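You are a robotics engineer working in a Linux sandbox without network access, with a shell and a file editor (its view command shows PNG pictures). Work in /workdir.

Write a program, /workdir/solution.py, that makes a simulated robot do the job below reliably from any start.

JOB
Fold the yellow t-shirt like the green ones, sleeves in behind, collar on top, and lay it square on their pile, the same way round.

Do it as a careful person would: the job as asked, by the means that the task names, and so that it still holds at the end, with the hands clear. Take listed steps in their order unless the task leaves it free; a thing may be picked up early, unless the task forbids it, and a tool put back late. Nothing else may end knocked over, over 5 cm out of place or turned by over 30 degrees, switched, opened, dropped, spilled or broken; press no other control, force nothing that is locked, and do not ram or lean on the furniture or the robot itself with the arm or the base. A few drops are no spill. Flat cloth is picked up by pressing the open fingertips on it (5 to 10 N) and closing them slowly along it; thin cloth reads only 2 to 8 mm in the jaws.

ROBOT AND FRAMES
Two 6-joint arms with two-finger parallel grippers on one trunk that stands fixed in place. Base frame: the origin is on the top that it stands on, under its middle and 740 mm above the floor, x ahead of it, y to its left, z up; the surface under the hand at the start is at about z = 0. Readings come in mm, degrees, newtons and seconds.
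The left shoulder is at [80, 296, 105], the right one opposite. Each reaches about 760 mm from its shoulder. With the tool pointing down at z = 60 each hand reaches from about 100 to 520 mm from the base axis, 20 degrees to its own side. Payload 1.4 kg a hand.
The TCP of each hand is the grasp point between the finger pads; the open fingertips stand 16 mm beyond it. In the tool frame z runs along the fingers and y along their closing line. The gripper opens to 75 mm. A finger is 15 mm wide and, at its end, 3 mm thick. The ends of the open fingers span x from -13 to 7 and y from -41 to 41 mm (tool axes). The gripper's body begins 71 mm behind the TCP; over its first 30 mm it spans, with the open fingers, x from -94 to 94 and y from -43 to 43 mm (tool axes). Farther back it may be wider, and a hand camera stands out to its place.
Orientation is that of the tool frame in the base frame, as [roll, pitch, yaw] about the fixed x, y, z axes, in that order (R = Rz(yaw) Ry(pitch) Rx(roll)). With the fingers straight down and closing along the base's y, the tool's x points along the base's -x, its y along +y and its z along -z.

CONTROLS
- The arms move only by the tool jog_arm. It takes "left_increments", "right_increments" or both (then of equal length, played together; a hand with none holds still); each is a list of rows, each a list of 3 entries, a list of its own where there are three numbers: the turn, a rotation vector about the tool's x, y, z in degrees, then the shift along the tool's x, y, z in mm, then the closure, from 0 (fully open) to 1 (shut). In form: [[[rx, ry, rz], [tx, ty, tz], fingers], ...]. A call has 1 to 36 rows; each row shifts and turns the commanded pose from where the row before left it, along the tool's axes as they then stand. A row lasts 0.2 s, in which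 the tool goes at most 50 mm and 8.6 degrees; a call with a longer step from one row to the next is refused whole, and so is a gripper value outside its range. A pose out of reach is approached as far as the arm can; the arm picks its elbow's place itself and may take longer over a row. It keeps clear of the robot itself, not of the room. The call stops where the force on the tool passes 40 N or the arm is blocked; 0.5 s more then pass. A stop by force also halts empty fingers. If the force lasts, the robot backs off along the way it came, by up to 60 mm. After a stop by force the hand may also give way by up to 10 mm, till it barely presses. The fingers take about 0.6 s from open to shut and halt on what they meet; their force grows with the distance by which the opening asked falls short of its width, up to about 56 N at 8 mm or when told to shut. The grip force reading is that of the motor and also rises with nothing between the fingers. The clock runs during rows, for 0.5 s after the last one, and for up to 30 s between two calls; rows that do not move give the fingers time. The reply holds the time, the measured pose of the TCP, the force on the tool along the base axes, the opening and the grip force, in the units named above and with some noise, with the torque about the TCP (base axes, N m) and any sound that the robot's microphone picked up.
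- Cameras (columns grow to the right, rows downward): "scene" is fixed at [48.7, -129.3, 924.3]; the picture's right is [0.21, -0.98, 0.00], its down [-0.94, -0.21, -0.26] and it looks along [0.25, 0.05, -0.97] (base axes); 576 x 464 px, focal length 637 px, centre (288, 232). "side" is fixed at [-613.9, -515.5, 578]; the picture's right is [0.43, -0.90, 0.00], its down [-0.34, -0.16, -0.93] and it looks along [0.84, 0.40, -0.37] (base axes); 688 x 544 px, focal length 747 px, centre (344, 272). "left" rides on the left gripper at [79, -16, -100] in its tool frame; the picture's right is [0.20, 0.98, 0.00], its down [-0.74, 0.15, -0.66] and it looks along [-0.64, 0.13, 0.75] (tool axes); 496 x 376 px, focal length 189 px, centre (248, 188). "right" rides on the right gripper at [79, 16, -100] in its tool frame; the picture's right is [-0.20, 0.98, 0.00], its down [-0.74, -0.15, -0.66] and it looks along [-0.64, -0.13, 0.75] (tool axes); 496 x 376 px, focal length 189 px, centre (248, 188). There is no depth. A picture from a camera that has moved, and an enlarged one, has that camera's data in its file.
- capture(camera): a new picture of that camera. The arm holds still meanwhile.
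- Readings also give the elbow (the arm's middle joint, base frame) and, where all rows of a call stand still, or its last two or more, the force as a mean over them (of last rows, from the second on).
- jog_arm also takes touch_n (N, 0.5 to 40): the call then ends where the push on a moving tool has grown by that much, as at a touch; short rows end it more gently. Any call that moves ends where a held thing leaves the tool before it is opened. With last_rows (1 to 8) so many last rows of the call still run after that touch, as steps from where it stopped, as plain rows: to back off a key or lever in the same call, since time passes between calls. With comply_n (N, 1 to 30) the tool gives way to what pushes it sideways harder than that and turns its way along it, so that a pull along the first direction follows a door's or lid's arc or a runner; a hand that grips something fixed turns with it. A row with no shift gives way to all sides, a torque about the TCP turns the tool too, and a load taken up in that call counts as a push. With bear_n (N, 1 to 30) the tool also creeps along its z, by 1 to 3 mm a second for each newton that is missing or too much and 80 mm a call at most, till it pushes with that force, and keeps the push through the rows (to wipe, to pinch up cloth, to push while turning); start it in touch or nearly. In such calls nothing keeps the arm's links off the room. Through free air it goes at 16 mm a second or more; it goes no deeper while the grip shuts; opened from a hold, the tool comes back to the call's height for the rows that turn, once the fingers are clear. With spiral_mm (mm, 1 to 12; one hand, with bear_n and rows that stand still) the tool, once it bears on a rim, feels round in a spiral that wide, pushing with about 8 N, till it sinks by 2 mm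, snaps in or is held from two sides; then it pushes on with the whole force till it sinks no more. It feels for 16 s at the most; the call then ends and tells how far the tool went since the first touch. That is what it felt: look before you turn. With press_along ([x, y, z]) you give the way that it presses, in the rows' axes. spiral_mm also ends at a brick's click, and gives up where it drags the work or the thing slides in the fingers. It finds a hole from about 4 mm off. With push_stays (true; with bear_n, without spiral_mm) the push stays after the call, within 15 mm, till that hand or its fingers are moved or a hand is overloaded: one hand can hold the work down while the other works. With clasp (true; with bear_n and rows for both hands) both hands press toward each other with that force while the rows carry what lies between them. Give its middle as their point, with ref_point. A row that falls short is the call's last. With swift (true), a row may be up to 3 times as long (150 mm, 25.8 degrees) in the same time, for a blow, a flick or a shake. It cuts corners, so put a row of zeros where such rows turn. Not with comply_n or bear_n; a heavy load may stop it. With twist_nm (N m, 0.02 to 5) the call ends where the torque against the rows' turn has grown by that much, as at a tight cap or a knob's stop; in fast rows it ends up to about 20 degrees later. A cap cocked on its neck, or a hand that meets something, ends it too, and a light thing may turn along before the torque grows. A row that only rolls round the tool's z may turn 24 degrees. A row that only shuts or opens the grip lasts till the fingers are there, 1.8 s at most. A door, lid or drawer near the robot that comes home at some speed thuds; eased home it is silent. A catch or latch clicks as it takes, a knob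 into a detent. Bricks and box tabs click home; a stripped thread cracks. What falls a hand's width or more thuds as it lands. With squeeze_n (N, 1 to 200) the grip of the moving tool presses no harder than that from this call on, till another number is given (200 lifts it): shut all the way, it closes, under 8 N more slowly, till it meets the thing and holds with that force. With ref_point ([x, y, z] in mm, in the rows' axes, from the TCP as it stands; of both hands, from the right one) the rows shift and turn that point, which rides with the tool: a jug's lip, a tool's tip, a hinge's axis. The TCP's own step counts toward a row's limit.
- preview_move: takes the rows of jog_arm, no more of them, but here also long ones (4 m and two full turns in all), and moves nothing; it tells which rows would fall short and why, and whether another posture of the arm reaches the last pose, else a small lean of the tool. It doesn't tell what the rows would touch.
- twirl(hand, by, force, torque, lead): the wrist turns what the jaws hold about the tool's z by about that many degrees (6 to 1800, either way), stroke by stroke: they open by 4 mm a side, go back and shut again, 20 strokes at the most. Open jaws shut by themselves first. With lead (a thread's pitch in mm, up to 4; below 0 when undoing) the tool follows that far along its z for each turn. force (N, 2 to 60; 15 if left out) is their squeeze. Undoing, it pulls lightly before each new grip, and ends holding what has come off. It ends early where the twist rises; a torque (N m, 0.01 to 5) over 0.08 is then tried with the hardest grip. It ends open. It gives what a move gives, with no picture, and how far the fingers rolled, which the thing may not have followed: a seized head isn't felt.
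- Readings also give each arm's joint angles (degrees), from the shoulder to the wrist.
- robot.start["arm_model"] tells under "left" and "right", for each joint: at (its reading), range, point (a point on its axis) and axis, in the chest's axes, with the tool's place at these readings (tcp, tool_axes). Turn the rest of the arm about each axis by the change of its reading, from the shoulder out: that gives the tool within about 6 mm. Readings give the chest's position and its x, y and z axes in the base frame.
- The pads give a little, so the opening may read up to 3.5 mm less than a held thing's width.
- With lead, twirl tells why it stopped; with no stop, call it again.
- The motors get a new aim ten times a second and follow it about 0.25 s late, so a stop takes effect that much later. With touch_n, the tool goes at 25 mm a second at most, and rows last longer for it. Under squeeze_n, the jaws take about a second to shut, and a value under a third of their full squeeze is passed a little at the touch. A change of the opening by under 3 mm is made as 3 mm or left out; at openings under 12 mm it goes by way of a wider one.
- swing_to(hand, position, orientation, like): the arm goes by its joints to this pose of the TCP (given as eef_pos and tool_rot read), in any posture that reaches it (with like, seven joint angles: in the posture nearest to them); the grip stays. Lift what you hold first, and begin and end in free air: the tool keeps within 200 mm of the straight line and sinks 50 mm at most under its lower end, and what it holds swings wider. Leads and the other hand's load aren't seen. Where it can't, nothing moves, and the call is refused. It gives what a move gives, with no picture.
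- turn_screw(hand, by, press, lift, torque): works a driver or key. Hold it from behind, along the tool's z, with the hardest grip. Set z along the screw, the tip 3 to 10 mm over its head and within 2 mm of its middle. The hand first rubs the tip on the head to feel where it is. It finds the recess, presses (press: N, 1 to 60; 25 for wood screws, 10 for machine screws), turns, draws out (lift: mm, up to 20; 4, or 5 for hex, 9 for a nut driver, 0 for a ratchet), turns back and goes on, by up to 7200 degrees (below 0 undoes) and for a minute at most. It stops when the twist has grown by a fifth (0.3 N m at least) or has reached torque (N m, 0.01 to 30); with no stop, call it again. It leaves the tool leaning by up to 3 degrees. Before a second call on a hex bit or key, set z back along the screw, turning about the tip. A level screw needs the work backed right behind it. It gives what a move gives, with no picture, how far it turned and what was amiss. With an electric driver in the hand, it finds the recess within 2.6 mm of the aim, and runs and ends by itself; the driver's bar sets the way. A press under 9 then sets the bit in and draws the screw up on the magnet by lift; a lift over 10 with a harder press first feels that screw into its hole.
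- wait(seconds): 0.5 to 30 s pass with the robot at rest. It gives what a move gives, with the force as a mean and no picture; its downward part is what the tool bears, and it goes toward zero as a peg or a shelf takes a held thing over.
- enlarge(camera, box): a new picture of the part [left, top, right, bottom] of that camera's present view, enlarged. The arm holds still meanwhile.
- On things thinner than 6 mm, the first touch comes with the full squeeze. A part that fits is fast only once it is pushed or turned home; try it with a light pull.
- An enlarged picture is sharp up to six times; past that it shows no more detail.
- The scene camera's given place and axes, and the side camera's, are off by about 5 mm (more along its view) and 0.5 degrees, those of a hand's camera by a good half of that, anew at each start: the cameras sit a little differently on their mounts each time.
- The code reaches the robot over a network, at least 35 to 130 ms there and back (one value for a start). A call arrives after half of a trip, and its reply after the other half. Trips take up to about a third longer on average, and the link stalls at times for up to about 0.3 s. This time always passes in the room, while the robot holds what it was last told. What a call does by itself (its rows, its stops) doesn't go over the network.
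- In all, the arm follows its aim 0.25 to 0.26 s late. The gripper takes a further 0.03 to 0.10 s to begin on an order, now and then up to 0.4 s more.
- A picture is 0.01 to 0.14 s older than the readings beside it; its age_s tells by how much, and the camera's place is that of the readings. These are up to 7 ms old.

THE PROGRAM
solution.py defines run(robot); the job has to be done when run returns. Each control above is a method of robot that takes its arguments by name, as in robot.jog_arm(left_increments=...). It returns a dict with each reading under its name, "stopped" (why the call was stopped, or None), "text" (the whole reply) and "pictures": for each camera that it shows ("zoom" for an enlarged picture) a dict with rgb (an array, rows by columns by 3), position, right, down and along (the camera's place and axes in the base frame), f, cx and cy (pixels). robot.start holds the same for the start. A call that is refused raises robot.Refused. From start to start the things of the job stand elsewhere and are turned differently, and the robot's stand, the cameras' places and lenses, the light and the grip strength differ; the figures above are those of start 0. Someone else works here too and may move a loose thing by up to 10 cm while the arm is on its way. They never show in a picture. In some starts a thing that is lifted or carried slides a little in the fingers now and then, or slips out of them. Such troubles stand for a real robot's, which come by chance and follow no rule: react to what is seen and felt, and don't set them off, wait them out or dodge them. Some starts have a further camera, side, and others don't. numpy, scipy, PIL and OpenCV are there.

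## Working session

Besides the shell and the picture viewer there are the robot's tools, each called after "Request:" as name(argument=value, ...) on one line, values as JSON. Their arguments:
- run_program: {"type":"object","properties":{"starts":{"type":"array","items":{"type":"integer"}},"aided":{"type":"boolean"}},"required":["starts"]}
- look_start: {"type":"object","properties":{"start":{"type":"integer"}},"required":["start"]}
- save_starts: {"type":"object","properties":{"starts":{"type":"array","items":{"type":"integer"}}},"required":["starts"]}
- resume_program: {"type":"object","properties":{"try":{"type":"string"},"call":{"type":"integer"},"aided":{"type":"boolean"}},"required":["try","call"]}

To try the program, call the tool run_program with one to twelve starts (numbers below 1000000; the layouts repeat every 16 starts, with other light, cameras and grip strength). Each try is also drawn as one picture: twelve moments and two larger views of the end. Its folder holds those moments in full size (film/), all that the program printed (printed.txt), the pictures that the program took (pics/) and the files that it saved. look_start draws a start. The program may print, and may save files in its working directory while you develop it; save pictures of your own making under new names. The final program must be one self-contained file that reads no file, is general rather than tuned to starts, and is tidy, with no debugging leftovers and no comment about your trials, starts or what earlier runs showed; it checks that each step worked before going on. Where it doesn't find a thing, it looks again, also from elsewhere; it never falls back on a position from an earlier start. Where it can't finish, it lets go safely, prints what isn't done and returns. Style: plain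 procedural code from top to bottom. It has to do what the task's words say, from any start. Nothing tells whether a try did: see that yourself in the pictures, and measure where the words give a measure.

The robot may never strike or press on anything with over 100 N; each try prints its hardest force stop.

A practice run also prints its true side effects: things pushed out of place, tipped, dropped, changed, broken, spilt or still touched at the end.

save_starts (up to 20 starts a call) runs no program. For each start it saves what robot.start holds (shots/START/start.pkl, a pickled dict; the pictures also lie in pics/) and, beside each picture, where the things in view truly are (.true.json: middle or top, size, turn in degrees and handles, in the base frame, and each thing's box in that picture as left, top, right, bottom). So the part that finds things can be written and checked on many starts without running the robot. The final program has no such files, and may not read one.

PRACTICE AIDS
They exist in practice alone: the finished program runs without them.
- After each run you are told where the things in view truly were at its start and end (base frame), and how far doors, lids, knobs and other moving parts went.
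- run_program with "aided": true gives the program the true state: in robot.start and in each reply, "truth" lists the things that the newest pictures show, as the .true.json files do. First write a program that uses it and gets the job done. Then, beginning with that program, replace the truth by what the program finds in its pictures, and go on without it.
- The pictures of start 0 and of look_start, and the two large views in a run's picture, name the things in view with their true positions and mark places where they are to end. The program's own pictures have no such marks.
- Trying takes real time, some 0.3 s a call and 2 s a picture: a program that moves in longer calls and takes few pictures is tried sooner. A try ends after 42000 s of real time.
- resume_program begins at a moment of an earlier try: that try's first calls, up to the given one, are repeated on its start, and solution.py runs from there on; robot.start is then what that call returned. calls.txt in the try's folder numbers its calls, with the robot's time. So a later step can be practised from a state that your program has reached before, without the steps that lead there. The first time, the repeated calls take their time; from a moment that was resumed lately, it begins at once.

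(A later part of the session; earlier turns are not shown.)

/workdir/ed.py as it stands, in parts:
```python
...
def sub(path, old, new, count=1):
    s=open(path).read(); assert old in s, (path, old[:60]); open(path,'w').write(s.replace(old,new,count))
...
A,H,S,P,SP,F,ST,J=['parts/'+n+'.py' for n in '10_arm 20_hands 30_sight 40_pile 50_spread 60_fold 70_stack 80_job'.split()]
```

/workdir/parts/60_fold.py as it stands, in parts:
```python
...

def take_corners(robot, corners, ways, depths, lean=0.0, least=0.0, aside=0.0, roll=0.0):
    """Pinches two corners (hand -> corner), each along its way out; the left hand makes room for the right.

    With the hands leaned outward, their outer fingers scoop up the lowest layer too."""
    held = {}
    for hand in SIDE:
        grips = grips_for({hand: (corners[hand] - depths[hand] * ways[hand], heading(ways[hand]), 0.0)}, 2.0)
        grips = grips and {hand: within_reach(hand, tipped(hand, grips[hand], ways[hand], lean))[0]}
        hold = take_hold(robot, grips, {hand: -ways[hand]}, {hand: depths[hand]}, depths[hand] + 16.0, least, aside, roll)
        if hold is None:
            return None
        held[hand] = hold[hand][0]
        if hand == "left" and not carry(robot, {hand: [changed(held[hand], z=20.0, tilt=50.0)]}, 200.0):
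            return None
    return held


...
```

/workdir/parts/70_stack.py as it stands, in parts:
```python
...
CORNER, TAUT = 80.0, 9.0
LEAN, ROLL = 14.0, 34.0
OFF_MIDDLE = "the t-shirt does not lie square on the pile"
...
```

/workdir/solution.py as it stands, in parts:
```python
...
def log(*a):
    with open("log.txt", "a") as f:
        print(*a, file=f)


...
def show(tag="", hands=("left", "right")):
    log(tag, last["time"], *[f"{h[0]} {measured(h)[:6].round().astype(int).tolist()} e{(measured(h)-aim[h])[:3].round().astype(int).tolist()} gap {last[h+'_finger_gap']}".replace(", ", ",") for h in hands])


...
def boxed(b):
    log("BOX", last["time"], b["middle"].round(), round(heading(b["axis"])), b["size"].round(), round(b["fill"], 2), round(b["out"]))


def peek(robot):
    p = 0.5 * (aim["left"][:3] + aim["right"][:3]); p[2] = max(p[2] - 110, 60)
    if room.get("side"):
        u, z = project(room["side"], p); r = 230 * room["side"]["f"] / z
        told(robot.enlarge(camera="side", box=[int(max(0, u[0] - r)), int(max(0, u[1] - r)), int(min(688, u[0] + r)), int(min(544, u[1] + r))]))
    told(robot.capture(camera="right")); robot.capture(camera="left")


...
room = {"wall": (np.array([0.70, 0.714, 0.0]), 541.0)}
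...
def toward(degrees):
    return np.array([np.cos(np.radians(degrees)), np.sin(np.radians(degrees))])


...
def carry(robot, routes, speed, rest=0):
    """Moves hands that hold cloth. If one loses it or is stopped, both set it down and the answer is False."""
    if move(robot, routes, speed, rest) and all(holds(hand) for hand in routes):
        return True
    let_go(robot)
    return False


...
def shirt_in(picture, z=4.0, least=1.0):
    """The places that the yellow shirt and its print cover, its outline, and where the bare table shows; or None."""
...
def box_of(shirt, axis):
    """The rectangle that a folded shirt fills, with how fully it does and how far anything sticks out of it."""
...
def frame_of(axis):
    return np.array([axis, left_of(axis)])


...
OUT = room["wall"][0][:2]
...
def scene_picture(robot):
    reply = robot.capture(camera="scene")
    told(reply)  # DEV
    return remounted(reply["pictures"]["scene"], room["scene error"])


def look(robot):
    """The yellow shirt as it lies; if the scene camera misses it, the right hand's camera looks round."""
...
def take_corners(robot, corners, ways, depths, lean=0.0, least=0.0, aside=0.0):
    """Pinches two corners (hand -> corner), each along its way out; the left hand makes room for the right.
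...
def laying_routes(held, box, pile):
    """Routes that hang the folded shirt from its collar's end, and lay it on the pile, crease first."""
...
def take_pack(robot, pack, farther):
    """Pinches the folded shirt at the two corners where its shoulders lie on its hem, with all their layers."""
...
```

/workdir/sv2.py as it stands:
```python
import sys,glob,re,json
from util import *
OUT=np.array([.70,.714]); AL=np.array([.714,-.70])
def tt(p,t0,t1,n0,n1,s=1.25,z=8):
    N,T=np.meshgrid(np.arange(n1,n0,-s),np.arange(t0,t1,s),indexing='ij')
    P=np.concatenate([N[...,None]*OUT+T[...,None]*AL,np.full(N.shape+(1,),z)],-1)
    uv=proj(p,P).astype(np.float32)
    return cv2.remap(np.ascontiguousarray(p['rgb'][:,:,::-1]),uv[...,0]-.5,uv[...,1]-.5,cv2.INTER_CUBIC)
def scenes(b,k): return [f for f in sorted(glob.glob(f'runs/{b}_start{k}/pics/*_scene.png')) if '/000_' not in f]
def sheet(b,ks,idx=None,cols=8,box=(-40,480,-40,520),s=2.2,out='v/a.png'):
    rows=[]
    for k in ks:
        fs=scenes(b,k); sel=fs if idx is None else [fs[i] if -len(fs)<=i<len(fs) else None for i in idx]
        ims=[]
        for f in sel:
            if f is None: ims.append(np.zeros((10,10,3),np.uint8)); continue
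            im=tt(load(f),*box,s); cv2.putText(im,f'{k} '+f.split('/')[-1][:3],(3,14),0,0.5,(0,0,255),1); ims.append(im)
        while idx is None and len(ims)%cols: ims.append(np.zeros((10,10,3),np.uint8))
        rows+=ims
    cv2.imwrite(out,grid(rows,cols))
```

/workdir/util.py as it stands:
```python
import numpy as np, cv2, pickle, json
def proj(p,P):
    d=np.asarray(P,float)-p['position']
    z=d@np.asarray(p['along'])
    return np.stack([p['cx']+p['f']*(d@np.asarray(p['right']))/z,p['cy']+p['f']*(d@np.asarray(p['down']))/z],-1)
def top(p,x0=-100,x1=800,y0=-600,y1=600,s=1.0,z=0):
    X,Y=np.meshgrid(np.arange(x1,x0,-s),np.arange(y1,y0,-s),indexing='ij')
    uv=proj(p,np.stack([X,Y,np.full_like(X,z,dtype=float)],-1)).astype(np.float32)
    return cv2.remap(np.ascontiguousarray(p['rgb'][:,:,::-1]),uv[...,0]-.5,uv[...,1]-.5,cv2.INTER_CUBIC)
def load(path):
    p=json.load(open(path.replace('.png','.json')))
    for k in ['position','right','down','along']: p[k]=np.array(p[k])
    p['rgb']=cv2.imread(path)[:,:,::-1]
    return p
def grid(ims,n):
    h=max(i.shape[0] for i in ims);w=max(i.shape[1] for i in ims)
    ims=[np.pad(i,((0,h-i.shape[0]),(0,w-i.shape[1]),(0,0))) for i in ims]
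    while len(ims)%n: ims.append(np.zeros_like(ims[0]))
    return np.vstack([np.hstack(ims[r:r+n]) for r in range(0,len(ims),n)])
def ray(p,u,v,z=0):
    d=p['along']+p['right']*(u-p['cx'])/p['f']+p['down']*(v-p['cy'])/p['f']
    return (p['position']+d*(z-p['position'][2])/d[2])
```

```bash
cd /workdir && cat parts/65_slide.py x_res.py ed.py mv.py bs2.py b.sh
```

```text
# ---------------------------------------------------------------- bringing the pile within reach
# A pile that stands too far off for the left hand is slid nearer with two fingertips, and put back afterwards.
# It runs straight when it is pushed square to an edge, or by a corner along its diagonal.

FAR, NEAR = 794.0, 764.0


def left_reach(middle, axis):
    """How far the left hand has to reach to lay a shirt on a pile that stands so."""
    return max(reach("left", middle + np.array(place) @ frame_of(axis)) for place in ((-105.0, 62.0), (75.0, 62.0)))


def push_for(middle, axis, step, lead):
    """How to slide a pile by a step, with the fingertips leading by about so many degrees: a cost and the first touch."""
    way, frame = unit(step), frame_of(axis)
    beside, line = np.outer([27.0, -27.0], left_of(way)), frame @ way + 1e-6
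    a, b = middle + beside + np.outer(((-0.5 * np.sign(line) * FOLDED - beside @ frame.T) / line).max(1), way)
    leads, rolls, flips = np.array([(k, roll, flip) for k in np.arange(-35.0, 26.0, 5.0) for roll in np.arange(-18.0, 19.0, 3.0) for flip in (0.0, 180.0)]).T
    turns = Rot.from_euler("ZXY", np.stack([np.full(len(leads), heading(a - b) - 90.0), rolls, -leads], 1), degrees=True)
    axes = (turns * Rot.from_rotvec(np.outer(flips, UP), degrees=True)).as_matrix() @ DOWN
    poses = [pose_of("right", np.array([*(0.5 * (a + b) + shift), 20.0]), axes, max(opening(np.linalg.norm(a - b)), 0.0))
             for shift in (-10.0 * way, -55.0 * way, step)]
    cost = np.abs(lead - leads) + 0.15 * np.minimum(leads + 15.0, 0.0) ** 2 + 0.25 * rolls ** 2 + 0.02 * np.abs(poses[0][:, 5])
    cost -= 20.0 * np.minimum(np.min([slack("right", some) for some in poses], axis=0), 0.0)
    return cost.min(), poses[0][np.argmin(cost)]


def steps_home(middle, home):
    """The two pushes, square to its edges, that bring the pile back, in their better order; and their cost."""
    steps = [way * ((home["middle"] - middle) @ way) for way in frame_of(home["axis"])]
    steps = [step for step in steps if np.linalg.norm(step) > 14.0]
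    orders = [(sum(push_for(middle + sum(order[:k]), home["axis"], step, 15.0)[0] for k, step in enumerate(order)), order)
              for order in (steps, steps[::-1])]
    return min(orders, key=lambda order: order[0])


def step_nearer(pile):
    """The step that brings the pile within the left hand's reach: along its diagonal, or else across, which shears it more."""
    middle, axis, found = pile["middle"], pile["axis"], []
    for degrees, cost in ((36.0, 0.0), (90.0, 150.0)):
        way = toward(heading(axis) + degrees)
        step = way * next((k for k in np.arange(20.0, 250.0, 10.0) if left_reach(middle + k * way, axis) < NEAR), 250.0)
        cost += push_for(middle, axis, step, 5.0)[0] + 3.0 * steps_home(middle + step, pile)[0]
        found.append((cost + 0.5 * np.linalg.norm(step), step))
    return min(found, key=lambda f: f[0])[1]


def slide_pile(robot, middle, axis, step, lead):
    """Slides the pile by a step and returns where that has put its middle.

    The fingertips feel for the table and then keep just above it, at the lowest shirt."""
    touch = push_for(middle, axis, step, lead)[1]
    axes, way = axes_of("right", touch)[0], unit(step)
    front = max(22.0 * axes[:2, 2] @ way / axes[2, 2], 0.0)
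    run_up, length = front + 32.0, np.linalg.norm(step) - front

    def at(along, z, lag=0.0):
        xy = touch[:2] + along * way
        return pose_of("right", np.array([*xy, z + droop_of("right", xy)]) + lag, axes, touch[6])

    if not move(robot, {"right": route_to("right", at(-run_up, 40.0), 130.0)}, speed=300.0):
        return middle
    lag = np.append(0.5 * (aim["right"] - measured("right"))[:2], 0.0)
    move(robot, {"right": [at(-run_up, -10.0, lag)]}, speed=50.0)
    show("  felt", ["right"])  # DEV
    height, lag[2] = min(measured("right")[2] - at(-run_up, 0.0)[2], 10.0) + 3.0, 2.0
    stations = np.linspace(15.0 - run_up, length, int((length + run_up) / 20.0) + 1)
    for along in [-run_up, *stations]:
        if not move(robot, {"right": [at(along, height, lag)]}, speed=120.0):
            break
        log("   ", round(along), (measured("right") - at(along, height))[:6].round().astype(int).tolist(), lag.round(), np.round(last["right_force"]))  # DEV
        off = (at(along, height) - measured("right"))[:3]
        lag = np.clip(lag + 0.6 * off + min(off[2] + 2.0, 0.0) * UP, -22.0, 22.0)
    along = (measured("right") - touch)[:2] @ way
    log("  slid", round(along + front), "of", round(length + front), "front", round(front), "lead", round(-np.degrees(np.arctan(axes[:2, 2] @ way / axes[2, 2]))), measured("right")[:3].round())  # DEV
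    move(robot, {"right": [at(along - 25.0, 30.0), at(along - 25.0, 130.0)]})
    return middle + max(along + front, 0.0) * way


CAP = 9999.0
def begin(robot):
    last.update(robot.wait(seconds=0.5))
    for hand in SIDE:
        anchor(robot, hand)
    room["lenient"] = True
    room["scene error"] = scene_error(robot.capture(camera="scene")["pictures"]["scene"])
    try: room["side"] = robot.capture(camera="side")["pictures"]["side"]
    except Exception: pass
    axes, picture = axes_of("right", aim["right"])[0], robot.capture(camera="right")["pictures"]["right"]
    room["right lens"] = {**picture, "position": (np.asarray(picture["position"], float) - aim["right"][:3]) @ axes,
                          **{k: np.asarray(picture[k], float) @ axes for k in ("right", "down", "along")}}


def run(robot):
    begin(robot)
    shirt = look(robot)
    pack = fold_up(robot, shirt, body_frame(shirt, -OUT))
    pile = find_pile(robot)
    if FORCE is not None: pile["middle"] = pile["middle"] + FORCE @ frame_of(pile["axis"])
    lay_on_pile(robot, pack, pile)
    if FORCE is not None: pile["middle"] = pile["middle"] - FORCE @ frame_of(pile["axis"])
    log("FAULT", fault_of(square_up(robot, pack, pile), pile))
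    peek(robot)
    let_go(robot)
FORCE = None
import re
def sub(path, old, new, count=1):
    s=open(path).read(); assert old in s, (path, old[:60]); open(path,'w').write(s.replace(old,new,count))
def subdef(path, name, new):
    s=open(path).read(); m=re.search(r'^def '+name+r'\(.*?(?=^def |^[A-Z_]+ = |^# ---|\Z)', s, re.S|re.M); assert m, name
    tail='\n\n' if m.end()<len(s) else ''
    open(path,'w').write(s[:m.start()]+(new.strip('\n')+'\n'+tail if new else '')+s[m.end():])
A,H,S,P,SP,F,ST,J=['parts/'+n+'.py' for n in '10_arm 20_hands 30_sight 40_pile 50_spread 60_fold 70_stack 80_job'.split()]
from sv2 import *
import sys
def im_of(d,tag,size=330):
    f=glob.glob(f"{d}/pics/{tag[:3]}_{dict(s='scene',r='right',l='left',z='zoom',v='right')[tag[3]]}.png")[0]
    if tag[3]=='s': im=cv2.resize(tt(load(f),50,390,40,400,1.0),(size,size))
    elif tag[3]=='v':
        im=cv2.imread(f); h=cv2.cvtColor(im,cv2.COLOR_BGR2HSV).astype(int); m=(im[...,0].astype(int)>im[...,2]+12)&(h[...,1]>70)&(h[...,2]>40); m[260:]=0
        y,x=(np.median(np.nonzero(m),axis=1) if m.sum()>5 else (150,150)); x=int(np.clip(x,95,400)); y=int(np.clip(y,95,280))
        im=cv2.resize(im[y-95:y+95,x-95:x+95],(size,size),interpolation=cv2.INTER_CUBIC)
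    elif tag[3] in 'rl': im=cv2.resize(cv2.imread(f)[:300,80:420],(size,size))
    else: im=cv2.resize(cv2.imread(f),(size,size))
    cv2.putText(im,d.split('start')[1]+' '+tag,(3,18),0,0.6,(0,0,255),2); return im
if __name__=='__main__':
    cols=int(sys.argv[2]); ims=[]; d=None
    for a in sys.argv[3:]:
        if a.isdigit():
            while len(ims)%cols: ims.append(np.zeros((2000//cols,2000//cols,3),np.uint8))
            d=f'runs/{sys.argv[1]}_start{a}'
        else: ims.append(im_of(d,a,2000//cols))
    cv2.imwrite('v/a.png',grid(ims,cols))
from sv2 import *
import sys
def stages(d):
    k=d.split('start')[1]; b=d[5:8]
    calls=open(d+'/calls.txt').read()
    zs=sorted(glob.glob(d+'/pics/*_zoom.png')+glob.glob(d+'/pics/*_left.png'))
    return calls
if __name__=='__main__':
    for k in sys.argv[2:]:
        d=f'runs/{sys.argv[1]}_start{k}'
        print(k,' '.join(f.split('/')[-1][:-4].replace('_scene','s').replace('_right','r').replace('_left','l').replace('_zoom','z') for f in sorted(glob.glob(d+'/pics/*.png'))))
cat parts/*.py > solution.py
```

```bash
cd /workdir && python - <<'E'
from ed import *
sub(ST,"LEAN, ROLL = 14.0, 34.0","LEAN, ROLL = 14.0, {\"left\": 34.0, \"right\": 22.0}")
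sub(F,"def take_corners(robot, corners, ways, depths, lean=0.0, least=0.0, aside=0.0, roll=0.0):","def take_corners(robot, corners, ways, depths, lean=0.0, least=0.0, aside=0.0, rolls=None):")
sub(F,"least, aside, roll)","least, aside, rolls[hand] if rolls else 0.0)")
s=open('x_res.py').read()
begin=s[:s.index('def run(robot):')]
open('x_begin.py','w').write(begin)
open('x_roll.py','w').write('''
CASES = {95: ([82, 76], [71, -81], [0.59,0.141,0.033,0.025,-0.136,-0.093]), 81: ([69, 84], [78, -75], [-0.417,-1.365,-4.699,-0.303,-0.011,0.077])}
def run(robot):
    begin(robot)
    l, r, room["scene error"] = CASES[CASE]
    room["scene error"] = np.array(room["scene error"])
    shirt = look(robot)
    box = box_of(shirt, OUT); boxed(box)
    pack = {**shirt, **box, "hems": {h: box["middle"] + np.array(v, float) @ frame_of(box["axis"]) for h, v in (("left", l), ("right", r))}}
    pile = {"middle": np.array([450.0, -350.0]), "axis": toward(30.0)}
    held = take_pack(robot, pack, 0.0)
    peek(robot)
    routes = held and laying_routes(held, pack, pile)
    if held and carry(robot, {h: route[:3] for h, route in routes.items()}, 200.0):
        seen = shirt_in(scene_picture(robot), least=0.05)
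        behind = seen and ((seen["points"] - 0.5 * (held["left"] + held["right"])[:2]) @ pack["axis"]).max()
        show("  raised"); log("  left behind", behind)
        peek(robot)
''')
E
sed -n 60,80p runs/036_start95/calls.txt | cut -c1-150; grep -n -A12 "holds left" runs/036_start95/log.txt | head -40 | cut -c1-220
(cat parts/*.py x_begin.py x_roll.py; echo "CASE = 95") > solution.py
```

```text
60 106.9 s capture
61 109.7 s jog_arm
62 111.5 s jog_arm
63 113.7 s jog_arm
64 115.0 s jog_arm
65 115.1 s capture
66 117.3 s jog_arm
67 120.0 s jog_arm
68 120.2 s capture
69 123.2 s jog_arm
70 124.2 s jog_arm
71 126.1 s jog_arm
72 129.5 s jog_arm
73 129.6 s capture
74 134.1 s jog_arm
75 134.2 s capture
76 137.4 s jog_arm
77 137.5 s capture
78 140.5 s jog_arm
79 142.9 s jog_arm
80 144.1 s jog_arm
66:  holds left [82. 76.] 77 94
67-  holds right [ 71. -81.] 68 102
68-  hover 142.9 l [317,136,21,14,-5,-70] e[-10,12,-1] gap 66.5
69-  edge left 13.5 [332. 127.  10.]
70-  pinch 147.0 l [348,95,4,18,-6,-73] e[-1,2,13] gap 3.6
71-  hover 151.7 r [436,-3,41,16,19,-9] e[-2,-10,12] gap 66.5
72-  edge right 11.5 [441.   4.  15.]
73-  pinch 155.8 r [423,25,7,17,20,-9] e[17,-1,18] gap 2.6
74-STOP None ["row 1 (row 1: the arm can't take that pose from this posture; short by 0.0 mm and 3.0 degr"] [([422.0, 25.0, 9.0], [-0.8, -0.1, 0.8])]
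75-  hover 159.9 r [422,3,34,13,21,-9] e[-7,1,6] gap 74.5
76-  edge right 11.5 [424.   4.  16.]
77-  edge right 12.5 [420.   4.  16.]
78-  edge right 16.5 [415.   9.  16.]
--
85:  holds left [103.  47.] 71 64
86-  holds right [  49. -101.] 44 78
87-  hover 184.7 l [305,109,19,15,0,87] e[-11,12,-3] gap 63.4
88-STOP stopped in row 3 (left hand): the force on the tool passed its limit at 40 N (the readings are from after the stop); the commanded pose is now the measured one [] [([319.0, 96.0, 14.0], [-0.2, -0.2, 2.1])]
89-  edge left 11.5 [319.  96.  14.]
90-  pinch 189.1 l [341,81,9,21,1,88] e[5,-3,14] gap 4.9
91-  hover 194.1 r [399,36,46,14,20,-23] e[-9,13,18] gap 51.5
92-  edge right 29.5 [400.  33.  15.]
93-  edge right 28.5 [412.  23.  12.]
94-  edge right None [434.  22.  12.]
95-  pinch 201.6 r [422,31,11,21,22,-23] e[5,23,25] gap 3.7
96-   truth [[[310,51,12],[347,22,15],[342,-26,44],[268,-39,145]],[318,-18,137],0.17,192,[[350,-156,69],[396,-104,104],[258,69,5],[232,14,38]]]
97-  raised 208.8 l [282,-28,167,54,-11,-117] e[0,-1,-8] gap 4.2 r [356,-66,171,30,52,-60] e[-6,16,-4] gap 3.6
```

Request:
resume_program(try="036_start95", call=73, aided=true)

```text
start 95: the program ran to its end; ended at 157 s after 28 calls; force stops 1, the hardest at 66 N; side effects: fair tee is still touched; picture: runs/037_start95/film.png
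truly, at the start (base frame, mm): yellow stamped t-shirt middle [228.0, -173.0, 30.0], its own corners (two of the hem, then the upper outer ends) [[195.0, -189.0, 2.0], [161.0, -141.0, 2.0], [174.0, -181.0, 23.0], [252.0, -148.0, 2.0]], the middle of its top edge [207.0, -104.0, 2.0], 21% lying open; folded green t-shirt middle [479.0, -364.0, 31.0], turned -40.0 degrees; folded green t-shirt middle [482.0, -350.0, 10.0], turned -42.0 degrees
truly, at the end (base frame, mm): yellow stamped t-shirt middle [315.0, -42.0, 83.0], its own corners (two of the hem, then the upper outer ends) [[336.0, 42.0, 35.0], [323.0, -23.0, 151.0], [351.0, -80.0, 142.0], [272.0, 68.0, 32.0]], the middle of its top edge [335.0, -11.0, 160.0], 15% lying open; folded green t-shirt middle [479.0, -364.0, 31.0], turned -40.0 degrees; folded green t-shirt middle [482.0, -350.0, 10.0], turned -42.0 degrees
```

```bash
cd /workdir && cut -c1-260 runs/037_start95/log.txt; python bs2.py 037 95; cat runs/037_start95/calls.txt | tail -32 | tr '\n' ';'
```

```text
   truth [[[382,95,12],[412,45,14],[396,-15,16],[281,75,6]],[414,78,8],0.27,44,[[207,4,17],[327,-122,12],[464,24,32],[337,143,17]]]
   green [479.0, -364.0, 31.0] 50.0 0
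   green [482.0, -350.0, 10.0] 48.0 0
BOX 132.4 [332.  18.] 46 [209. 195.] 0.97 11
  holds left [82. 76.] 76 96
  holds right [ 71. -81.] 68 100
  hover 135.6 l [315,132,26,10,-4,-70] e[-12,8,4] gap 67.7
  edge left 15.5 [333. 125.   8.]
STOP stopped in row 11 (left hand): the force on the tool passed its limit at 66 N (the readings are from after the stop); the commanded pose is now the measured one [] [([338.0, 124.0, 5.0], [-0.3, 1.9, -1.4])]
  pinch 142.4 l [360,93,6,49,-14,-76] e[10,-2,16] gap 4.1
  hover 146.3 r [432,-5,38,14,15,-8] e[-4,-11,9] gap 67.5
  edge right 6.5 [438.   5.  13.]
  edge right 22.5 [431.  17.  13.]
  pinch 152.6 r [404,38,8,20,36,-3] e[7,5,20] gap 7.1
   truth [[[390,68,28],[394,53,9],[392,-7,11],[291,69,6]],[396,79,5],0.23,43,[[212,0,18],[339,-119,15],[441,78,13],[350,109,29]]]
   truth [[[390,68,28],[394,53,9],[393,-7,11],[291,69,6]],[396,79,5],0.23,43,[[212,0,18],[339,-119,15],[441,78,13],[350,109,29]]]
   truth [[[336,42,35],[323,-23,151],[350,-80,141],[272,68,32]],[335,-11,159],0.16,204,[[229,-53,20],[383,-139,37],[397,23,23],[258,62,53]]]
  raised 156.3 l [261,14,168,72,8,-5] e[-1,-4,-7] gap 3.9 r [330,-55,162,26,52,-64] e[5,1,-13] gap 6.8
  left behind -11.511393341506704
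   truth [[[336,42,36],[323,-23,151],[351,-80,142],[272,68,32]],[335,-11,160],0.15,205,[[229,-53,20],[384,-139,37],[397,21,23],[258,62,53]]]
   truth [[[335,42,35],[323,-23,151],[351,-80,142],[271,68,32]],[335,-11,160],0.15,205,[[229,-53,20],[384,-139,37],[397,23,23],[257,62,53]]]
95 093s 097s 098_side 099r 100s 103l 111r 114r 116z 117r 118l 120s 121z 122r 123l
70 124.2 s jog_arm;71 126.1 s jog_arm;72 129.5 s jog_arm;73 129.6 s capture;74 130.8 s wait;75 131.6 s swing_to;76 132.4 s swing_to;77 132.6 s capture;78 132.7 s capture;79 132.9 s capture;80 133.0 s capture;81 135.6 s jog_arm;82 136.8 s jog_arm;83 136.9 s capture;84 139.6 s jog_arm;85 140.4 s swing_to;86 142.4 s jog_arm;87 143.2 s jog_arm;88 146.3 s jog_arm;89 147.5 s jog_arm;90 147.6 s capture;91 149.5 s jog_arm;92 149.6 s capture;93 152.6 s jog_arm;94 152.7 s enlarge;95 152.8 s capture;96 152.9 s capture;97 156.3 s jog_arm;98 156.5 s capture;99 156.8 s enlarge;100 156.8 s capture;101 156.9 s capture;
```

```bash
cd /workdir && python mv.py 037 4 95 100s 103l 114r 116z 117r 118l 120s 121z
```

```text
(no output)
```

View /workdir/v/a.png

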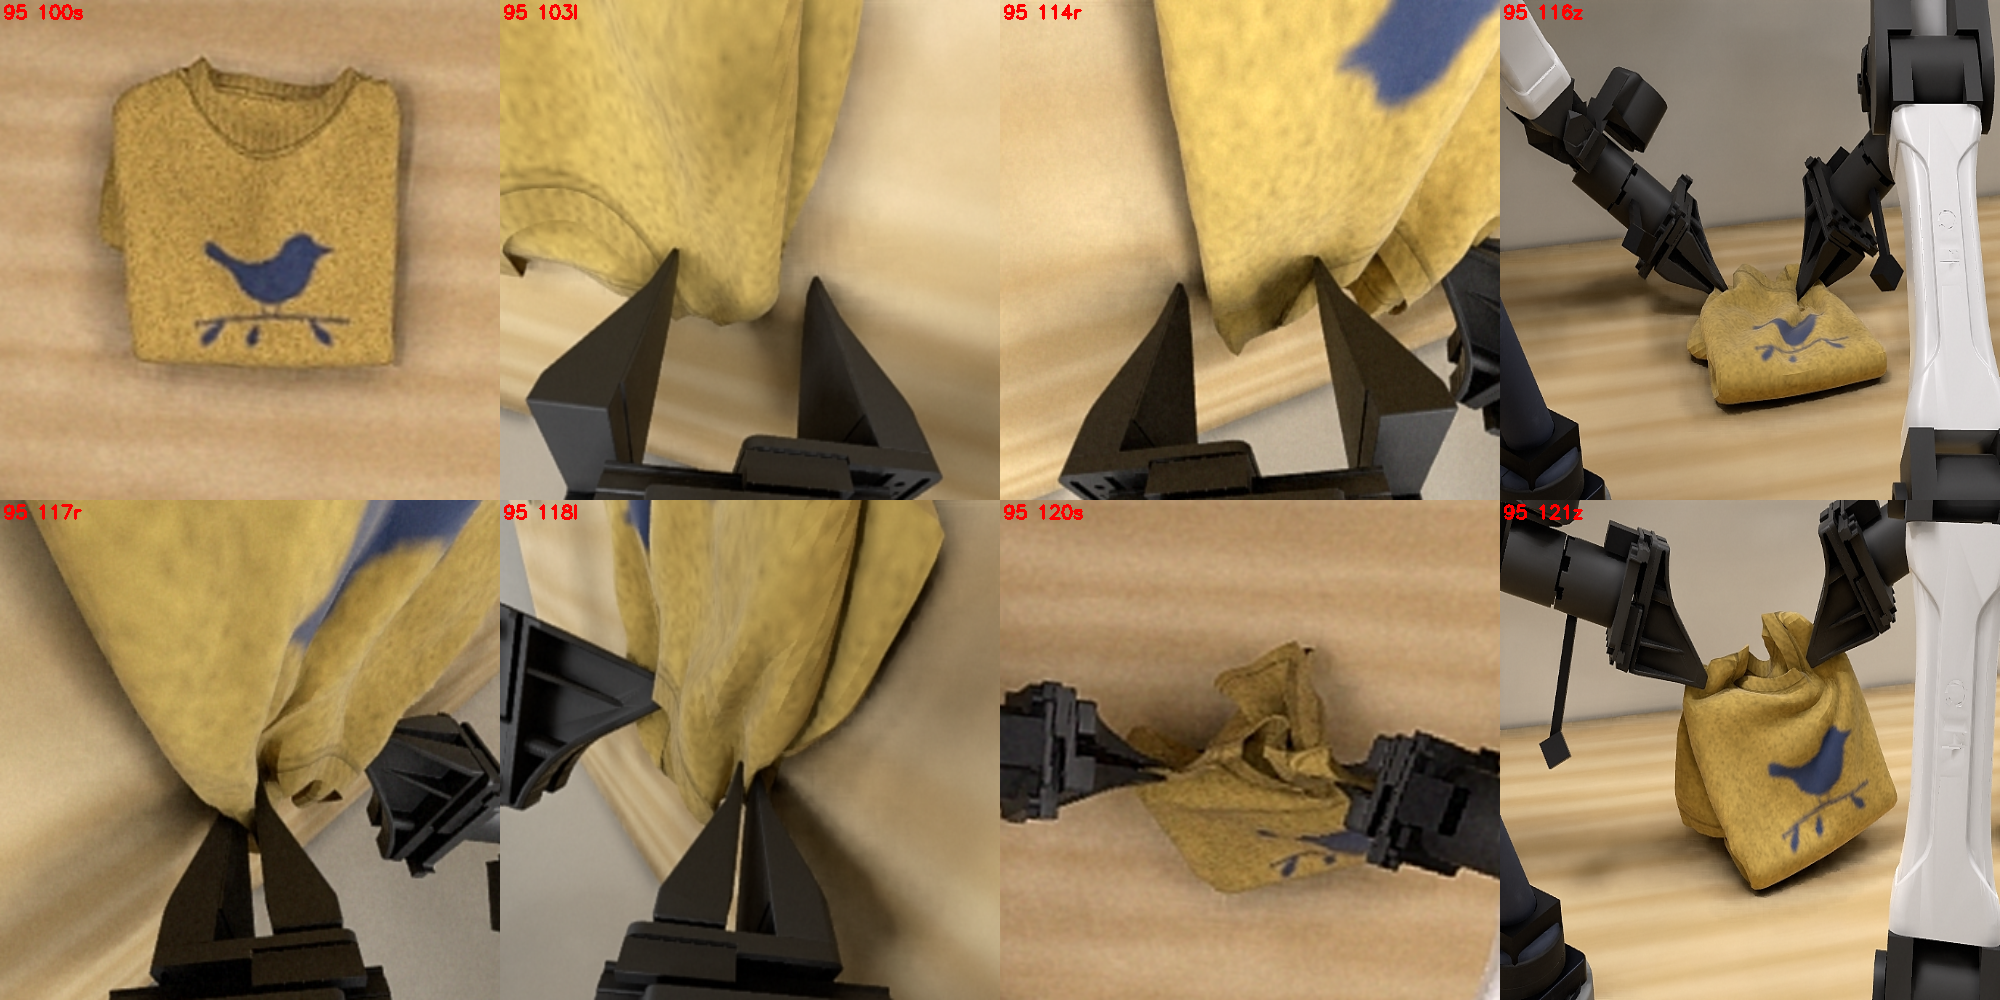

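```bash
cd /workdir && for k in 80 81 83 86 91 95; do echo == $k; grep -E "flat|STRIP|past|HALF|BOX|holds|left behind|BAD" runs/036_start$k/log.txt | head -24 | cut -c1-230 | sed 's/array//g; s/np.float64//g'; done
```

```text
== 80
  flat 137 320 426 3.0 [217. 429.] 44
STRIP 52.1 -1.0 [160, 160, 158, 159, 159, 159, 160, 159, 160, 158, 158, 158, 186, 187, 187, 187, 185, 184, 178, 133] 103.0
STRIP 52.1 1.0 [151, 157, 159, 159, 160, 159, 159, 159, 158, 158, 159, 159, 172, 186, 193, 192, 185, 178, 161, 128] 110.0
  past 61.5 [3, 5, 5, 5, 5, 3, 3, 3, 3, 3, 2, 2, 2, 3, 6, 9, 13, 14] [10.  8.]
  past 62.7 [0, 3, 2, 4, 4, 3, 5, 4, 4, 4, 4, 2, 2, 3, 6, 9, 11, 13] [5. 9.]
  past 64.1 [-3, -2, -2, -2, -1, -1, 0, 0, 1, 1, 1, 1, -1, 1, 3, 6, 8, 10] [-4.  3.]
STRIP 73.8 -1.0 [82, 83, 83, 85, 86, 86, 87, 87, 88, 88, 87, 87, 86, 87, 88, 89, 92, 93, 96, 97] 12.0
STRIP 73.8 1.0 [150, 156, 159, 157, 159, 159, 159, 158, 158, 158, 157, 159, 175, 187, 192, 192, 184, 178, 161, 125] 108.0
  past 85.9 [3, 7, 7, 5, 3, 2, 6, 7, 8, 8, 7, 7, 8, 9, 99, 99, 99, 99] [ 9. 15.]
  past 87.4 [1, 6, 7, 6, 5, 3, 6, 7, 8, 8, 7, 7, 8, 9, 8, 9, 10, 99] [ 9. 16.]
  past 88.6 [-6, -2, 0, -1, 0, -4, -2, 0, 0, 1, 0, 0, 2, 1, 2, 1, 1, 1] [-3.  2.]
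STRIP 93.2 -1.0 [75, 78, 79, 79, 82, 81, 83, 84, 85, 85, 85, 85, 84, 86, 87, 88, 91, 92, 93, 93] 10.0
STRIP 93.2 1.0 [80, 86, 88, 89, 90, 88, 87, 87, 88, 88, 86, 87, 87, 87, 87, 86, 86, 86, 85, 85] 5.0
HALF 110.1 334 -4 [-297.    1.] [([395., -93.]), ([408.,  83.])] [([390., -67.]), ([401.,  60.])] [((10.16962087209981), (82.84829007265287)), ((21.776723656022746), (75.
BOX 118.8 [315.  31.] 39 [210. 185.] 1.0 7
  holds left [75. 79.] 72 89
  holds right [ 77. -80.] 74 90
  left behind -21.905379847132753
BOX 163.3 [ 467. -389.] 38 [216. 195.] 0.99 6
BOX 163.3 [ 467. -389.] 38 [216. 195.] 0.99 6
== 81
  flat 132 319 417 12.0 [207. 424.] 47
STRIP 50.2 -1.0 [151, 152, 154, 158, 157, 160, 159, 160, 159, 159, 158, 158, 185, 186, 184, 184, 183, 185, 163] 105.0
STRIP 50.2 1.0 [152, 152, 157, 155, 157, 156, 158, 159, 159, 161, 159, 158, 170, 169, 181, 179, 175, 170, 152] 99.0
STRIP 73.8 -1.0 [151, 154, 156, 158, 157, 160, 159, 160, 159, 159, 160, 159, 185, 183, 181, 184, 183, 184, 160] 103.0
STRIP 73.8 1.0 [152, 152, 157, 155, 156, 156, 158, 159, 159, 160, 159, 157, 170, 169, 181, 179, 175, 170, 152] 99.0
  past 92.3 [20, 19, 19, 18, 15, 14, 12, 11, 12, 10, 11, 11, 10, 12, 14, 18, 19, 18] [36. 25.]
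  past 94.0 [6, 5, 3, 2, 0, 1, 1, 2, 2, 0, 3, -1, 0, 2, 2, 8, 10, 10] [6. 5.]
STRIP 98.6 -1.0 [90, 94, 92, 93, 91, 92, 90, 89, 90, 89, 90, 88, 88, 89, 89, 93, 95, 96, 94] 11.0
STRIP 98.6 1.0 [149, 151, 152, 152, 153, 155, 157, 157, 158, 158, 156, 155, 170, 169, 181, 179, 174, 170, 152] 99.0
  past 111.9 [27, 26, 24, 23, 22, 21, 20, 20, 19, 19, 17, 15, 11, 10, 8, 6, 5, 6] [36. 16.]
  past 113.5 [0, 3, 7, 13, 16, 16, 18, 17, 17, 17, 16, 14, 10, 9, 7, 4, 2, -3] [22. 13.]
  past 115.0 [-21, -16, -13, -5, -3, -3, -1, 1, 3, 4, 4, 4, 3, 2, 1, -1, -2, -4] [-8.  2.]
STRIP 124.3 -1.0 [90, 91, 89, 89, 85, 83, 81, 79, 80, 78, 79, 78, 78, 81, 82, 86, 90, 89, 88] 6.0
STRIP 124.3 1.0 [67, 72, 76, 81, 86, 85, 87, 86, 88, 89, 89, 89, 88, 86, 86, 84, 83, 81, 79] 4.0
HALF 142.2 330 -2 [-291.    5.] [([384., -87.]), ([405.,  73.])] [([381., -62.]), ([393.,  48.])] [((15.168841729535309), (82.93692814000732)), ((20.477263486656543), (76
BOX 152.1 [316.  25.] 42 [208. 194.] 0.99 9
  holds left [69. 84.] 66 95
  holds right [ 78. -75.] 75 95
  left behind 30.341268372867784
BOX 217.6 [325.  13.] 41 [211. 193.] 0.99 8
  holds left [ 68. 100.] 55 95
  holds right [ 80. -59.] 67 83
  left behind -26.16599200293535
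BOX 254.5 [ 405. -364.] 65 [211. 191.] 0.95 13
== 83
  flat 131 315 411 41.0 [202. 432.] 52
  flat 117 317 369 36.0 [266. 424.] 33
  flat 137 316 430 4.0 [217. 431.] 43
STRIP 132.4 -1.0 [157, 158, 157, 156, 158, 156, 158, 157, 157, 158, 157, 158, 192, 191, 186, 181, 179, 174, 169, 132] 110.0
STRIP 132.4 1.0 [157, 157, 157, 157, 158, 157, 157, 158, 157, 158, 157, 158, 187, 188, 186, 184, 185, 176, 170, 144] 104.0
  past 142.1 [10, 9, 8, 7, 8, 7, 7, 8, 8, 9, 10, 12, 11, 13, 13, 15, 23, 26] [15. 25.]
  past 143.6 [5, 7, 5, 1, 3, 2, 2, 2, 3, 3, 2, 3, 2, 4, 6, 5, 4, 11] [7. 8.]
  past 144.8 [-2, -1, -2, -4, -2, -3, -1, -2, 0, 0, 0, 2, -1, 0, 2, 2, 3, 8] [-4.  2.]
STRIP 149.5 -1.0 [88, 88, 89, 87, 87, 86, 87, 87, 88, 89, 88, 88, 87, 86, 88, 90, 90, 92, 99, 103] 18.0
STRIP 149.5 1.0 [149, 149, 149, 150, 151, 150, 151, 150, 151, 152, 152, 154, 186, 184, 183, 181, 182, 175, 165, 134] 101.0
  past 163.1 [27, 25, 25, 23, 23, 21, 21, 20, 20, 21, 19, 18, 16, 14, 15, 16, 15, 13] [36. 30.]
  past 164.8 [9, 10, 10, 10, 11, 10, 11, 11, 11, 11, 9, 8, 5, 4, 5, 3, 4, 5] [20.  9.]
  past 166.3 [-7, -3, -2, -3, -1, -1, 0, -1, 0, 1, 0, 0, -1, -3, -2, -2, -2, -2] [-5. -4.]
STRIP 171.0 -1.0 [67, 69, 69, 68, 72, 72, 74, 76, 78, 79, 79, 80, 79, 81, 84, 85, 88, 94, 99, 79] 14.0
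STRIP 171.0 1.0 [84, 86, 87, 86, 87, 85, 86, 85, 88, 89, 89, 89, 87, 85, 86, 84, 85, 86, 84, 81] 4.0
BOX 188.8 [313.  22.] 41 [423. 171.] 0.98 11
HALF 205.9 346 3 [-287.   12.] [([ 370., -101.]), ([394.,  81.])] [([367., -74.]), ([383.,  57.])] [((15.074412577009765), (71.42478831431922)), ((20.021272850682003), (7
BOX 215.0 [326.  46.] 39 [213. 213.] 0.93 13
BAD FOLD 215.0
  flat 133 316 429 3.0 [207. 438.] 45
STRIP 339.6 -1.0 [154, 157, 156, 156, 156, 157, 158, 157, 158, 159, 157, 158, 179, 175, 167, 160, 151, 142, 136, 124] 95.0
STRIP 339.6 1.0 [155, 157, 157, 158, 156, 157, 156, 157, 157, 158, 159, 159, 182, 179, 177, 181, 180, 184, 171, 137] 99.0
  past 348.9 [1, 3, 3, 6, 8, 7, 8, 7, 7, 7, 6, 8, 8, 25, 24, 17, 15, 17] [11. 30.]
  past 350.4 [0, 2, 2, 2, 2, 2, 2, 3, 3, 4, 3, 3, 1, 1, 1, 0, 1, 0] [4. 3.]
== 86
  flat 135 319 426 5.0 [211. 428.] 45
STRIP 52.5 -1.0 [159, 159, 159, 157, 157, 159, 159, 160, 160, 158, 160, 160, 177, 184, 180, 178, 175, 174, 170, 127] 100.0
STRIP 52.5 1.0 [157, 158, 158, 157, 158, 158, 160, 160, 158, 158, 160, 161, 177, 187, 184, 178, 174, 173, 161, 133] 102.0
  past 63.6 [9, 10, 9, 10, 10, 10, 10, 10, 10, 10, 11, 13, 13, 15, 18, 24, 25, 28] [20. 31.]
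  past 65.0 [-4, -3, -3, -1, 0, 1, 0, 0, 0, 0, 0, 1, 3, 5, 10, 11, 14, 17] [-5. 11.]
  past 66.2 [-4, -3, -4, -3, -4, -3, -4, -3, -3, -3, -3, -3, -2, 1, 4, 8, 11, 14] [-8.  2.]
STRIP 75.9 -1.0 [80, 82, 82, 84, 85, 85, 85, 85, 85, 85, 85, 85, 85, 86, 90, 95, 97, 99, 103, 104] 19.0
STRIP 75.9 1.0 [152, 154, 155, 153, 155, 155, 157, 157, 155, 157, 157, 160, 178, 184, 183, 177, 173, 170, 159, 128] 99.0
  past 89.6 [19, 19, 19, 19, 18, 17, 17, 17, 17, 15, 15, 15, 14, 13, 27, 11, 99, 99] [36. 29.]
  past 91.2 [-8, -3, 0, 4, 5, 7, 8, 8, 8, 8, 8, 10, 8, 8, 8, 7, 6, 6] [ 2. 17.]
  past 92.7 [-9, -6, -2, 2, 5, 7, 8, 7, 7, 7, 5, 4, 3, 3, 3, 1, 0, -1] [-1.  5.]
STRIP 102.4 -1.0 [70, 72, 72, 74, 75, 75, 75, 75, 75, 75, 76, 76, 76, 79, 83, 88, 90, 93, 96, 82] 12.0
STRIP 102.4 1.0 [80, 83, 86, 89, 92, 92, 93, 93, 93, 93, 92, 92, 89, 89, 89, 86, 86, 85, 82, 81] 8.0
HALF 123.2 341 -2 [-300.    7.] [([383., -97.]), ([411.,  78.])] [([383., -76.]), ([390.,  46.])] [((15.7296642616471), (77.97245311405513)), ((21.217175657914424), (79.0
BOX 132.1 [325.  39.] 40 [209. 183.] 0.99 11
  holds left [63. 79.] 60 90
  holds right [ 72. -78.] 69 94
  left behind -11.456063733344504
BOX 202.0 [ 488. -361.] 58 [140. 178.] 0.84 10
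BOX 202.0 [ 488. -361.] 58 [140. 178.] 0.84 10
== 91
  flat 134 320 422 9.0 [211. 433.] 47
STRIP 52.0 -1.0 [158, 158, 158, 157, 156, 157, 158, 159, 159, 160, 160, 160, 191, 187, 197, 196, 192, 177, 147] 112.0
STRIP 52.0 1.0 [145, 151, 157, 156, 158, 160, 161, 160, 159, 158, 158, 160, 173, 183, 188, 184, 174, 168, 150] 103.0
  past 63.2 [6, 7, 5, 6, 5, 4, 5, 3, 3, 2, 0, -1, -2, -1, 1, 2, 4, 5] [12.  3.]
  past 64.5 [5, 7, 4, 4, 4, 4, 4, 3, 3, 2, 1, -1, -2, -1, 1, 2, 3, 4] [9. 3.]
  past 65.7 [-1, 1, 1, 1, 2, 3, 2, 2, 3, 2, 1, -1, -2, -1, 1, 2, 3, 4] [3. 3.]
STRIP 70.3 -1.0 [87, 88, 87, 88, 88, 88, 89, 88, 87, 87, 86, 85, 83, 84, 86, 87, 88, 88, 89] 6.0
STRIP 70.3 1.0 [144, 151, 155, 156, 158, 160, 159, 160, 158, 157, 158, 158, 173, 183, 188, 182, 173, 166, 147] 103.0
  past 81.7 [19, 18, 18, 17, 16, 15, 14, 12, 13, 14, 14, 16, 20, 99, 99, 99, 99, 99] [33. 36.]
  past 83.3 [-5, -3, 1, 3, 6, 8, 10, 11, 10, 11, 12, 11, 11, 12, 13, 12, 10, 6] [ 3. 22.]
  past 84.7 [-8, -6, -4, -3, 0, 1, 2, 2, 5, 5, 6, 5, 3, 2, -1, -2, -3, -5] [-6. -2.]
STRIP 94.3 -1.0 [63, 65, 66, 66, 67, 68, 70, 70, 70, 72, 72, 73, 73, 76, 78, 78, 81, 81, 83] -1.0
STRIP 94.3 1.0 [80, 81, 83, 85, 87, 88, 88, 89, 90, 92, 91, 90, 89, 89, 85, 86, 84, 82, 78] 7.0
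HALF 111.4 342 -9 [-298.   -3.] [([389., -84.]), ([410.,  72.])] [([387., -58.]), ([400.,  47.])] [((10.105086512989047), (84.51449751100124)), ((22.85496970220956), (72.
BOX 121.1 [319.  28.] 45 [208. 168.] 1.0 11
  holds left [85. 80.] 76 82
  holds right [ 78. -77.] 75 82
  left behind -40.861899589354366
BOX 187.6 [ 474. -347.] 57 [210. 175.] 0.9 7
BOX 187.6 [ 474. -347.] 57 [210. 175.] 0.9 7
BOX 211.8 [ 470. -429.] 61 [211. 174.] 0.91 9
== 95
  flat 139 315 427 13.0 [225. 434.] 46
STRIP 53.2 -1.0 [157, 153, 152, 152, 154, 154, 156, 156, 158, 159, 160, 161, 206, 217, 229, 243, 240, 207, 173, 130] 158.0
STRIP 53.2 1.0 [146, 144, 151, 152, 154, 157, 157, 159, 158, 159, 158, 158, 191, 185, 182, 180, 175, 175, 159, 128] 106.0
  past 66.5 [7, 12, 12, 12, 15, 16, 17, 17, 21, 21, 22, 23, 22, 23, 25, 31, 37, 38] [24. 36.]
  past 68.3 [1, 3, 3, 2, 7, 8, 9, 9, 11, 11, 11, 11, 10, 11, 11, 10, 16, 20] [ 7. 22.]
  past 69.8 [-4, 0, 1, 1, 0, -1, 0, 0, 2, 2, 1, 2, 0, 1, 1, 0, 1, 5] [1. 2.]
STRIP 74.6 -1.0 [81, 85, 86, 86, 86, 85, 87, 87, 89, 89, 88, 88, 87, 86, 87, 86, 86, 89, 94, 93] 9.0
STRIP 74.6 1.0 [144, 141, 149, 152, 153, 156, 155, 156, 158, 156, 157, 157, 191, 185, 180, 178, 175, 175, 156, 125] 106.0
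  past 89.0 [32, 36, 37, 33, 24, 24, 22, 23, 22, 20, 18, 19, 18, 16, 16, 16, 18, 16] [36. 33.]
  past 90.8 [7, 9, 10, 6, 9, 13, 12, 12, 10, 10, 10, 8, 6, 5, 4, 3, 4, 2] [19.  9.]
  past 92.4 [-12, -8, -7, -8, -4, -3, -2, -1, -1, -1, 0, 0, -1, -2, -1, -1, -2, -2] [-8. -3.]
STRIP 101.8 -1.0 [65, 68, 70, 70, 70, 72, 74, 76, 77, 77, 78, 78, 78, 79, 82, 80, 85, 88, 91, 81] 6.0
STRIP 101.8 1.0 [80, 83, 86, 83, 85, 86, 86, 87, 87, 87, 88, 88, 87, 86, 85, 85, 85, 85, 81, 81] 3.0
HALF 120.0 340 -1 [-289.    4.] [([385., -90.]), ([402.,  81.])] [([383., -64.]), ([389.,  57.])] [((14.470343680942051), (77.75874405303549)), ((22.999128621860574), (79
BOX 129.5 [332.  18.] 47 [209. 195.] 0.97 11
  holds left [82. 76.] 77 94
  holds right [ 71. -81.] 68 102
  left behind 32.88362612666589
BOX 180.6 [327.  16.] 63 [217. 173.] 0.91 9
  holds left [103.  47.] 71 64
  holds right [  49. -101.] 44 78
  left behind -21.96589026697796
```

```bash
cd /workdir && python bs2.py 036 91 95 86 83 | cut -c1-420; cat sv2.py
```

```text
91 000l 000r 000s 000_side 002s 009s 021s 032s 035l 036r 039l 042s 044s 046s 049s 053l 054r 056l 060s 062s 064s 068s 071l 077r 081s 087s 089r 092r 094r 109r 111r 116l 122r 125s 127z 128r 129l 132z 133r 134l 140r 162r
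95 000l 000r 000s 000_side 002s 009s 019s 030s 034l 035r 037r 041s 043s 045s 048s 052l 053r 055l 057l 061s 063s 065s 069s 072l 078r 082s 088s 090r 093r 097l 103r 110r 112r 115r 118s 124s 128l 134r 136r 138r 142s 151r 153s 159s 175s 180s 188s 203s 224s 240s 248s
86 000l 000r 000s 000_side 002s 009s 022s 033s 036l 037r 040r 043s 045s 047s 051s 055l 056r 058l 060l 064s 066s 068s 072s 075l 078l 084r 086r 090s 096s 098r 100r 103r 119r 121r 126l 128l 130l 136r 138r 141s 150r 173r 175s 181s 192s 208s 219s 230s 239s 244s 257s 264s 275s
83 000l 000r 000s 000_side 002s 021s 031s 042s 053s 072s 082s 085l 086r 090s 092s 094s 097s 100l 101r 103l 106l 109s 111s 113s 116s 119l 125l 129s 132l 138r 141s 146s 147s 153s 163s 172s 183s 201s 210s 213l 214r 217s 219s 222s 225l 226r 228l 230l 235l 239s 241s 244s 247l 252r 255s 260s 261s
import sys,glob,re,json
from util import *
OUT=np.array([.70,.714]); AL=np.array([.714,-.70])
def tt(p,t0,t1,n0,n1,s=1.25,z=8):
    N,T=np.meshgrid(np.arange(n1,n0,-s),np.arange(t0,t1,s),indexing='ij')
    P=np.concatenate([N[...,None]*OUT+T[...,None]*AL,np.full(N.shape+(1,),z)],-1)
    uv=proj(p,P).astype(np.float32)
    return cv2.remap(np.ascontiguousarray(p['rgb'][:,:,::-1]),uv[...,0]-.5,uv[...,1]-.5,cv2.INTER_CUBIC)
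def scenes(b,k): return [f for f in sorted(glob.glob(f'runs/{b}_start{k}/pics/*_scene.png')) if '/000_' not in f]
def sheet(b,ks,idx=None,cols=8,box=(-40,480,-40,520),s=2.2,out='v/a.png'):
    rows=[]
    for k in ks:
        fs=scenes(b,k); sel=fs if idx is None else [fs[i] if -len(fs)<=i<len(fs) else None for i in idx]
        ims=[]
        for f in sel:
            if f is None: ims.append(np.zeros((10,10,3),np.uint8)); continue
            im=tt(load(f),*box,s); cv2.putText(im,f'{k} '+f.split('/')[-1][:3],(3,14),0,0.5,(0,0,255),1); ims.append(im)
        while idx is None and len(ims)%cols: ims.append(np.zeros((10,10,3),np.uint8))
        rows+=ims
    cv2.imwrite(out,grid(rows,cols))
```

```bash
cd /workdir && python - <<'E'
from sv2 import *
ims=[]
for k,tags in ((91,'032 042 049 060 064 068 087'),(95,'030 041 048 061 065 069 088'),(86,'033 043 051 064 068 072 096')):
    for t in tags.split():
        im=tt(load(f'runs/036_start{k}/pics/{t}_scene.png'),0,430,-30,480,1.5); cv2.putText(im,f'{k} {t}',(3,14),0,0.5,(0,0,255),1); ims.append(im)
cv2.imwrite('v/a.png',grid(ims,7))
E
```

```text
(no output)
```

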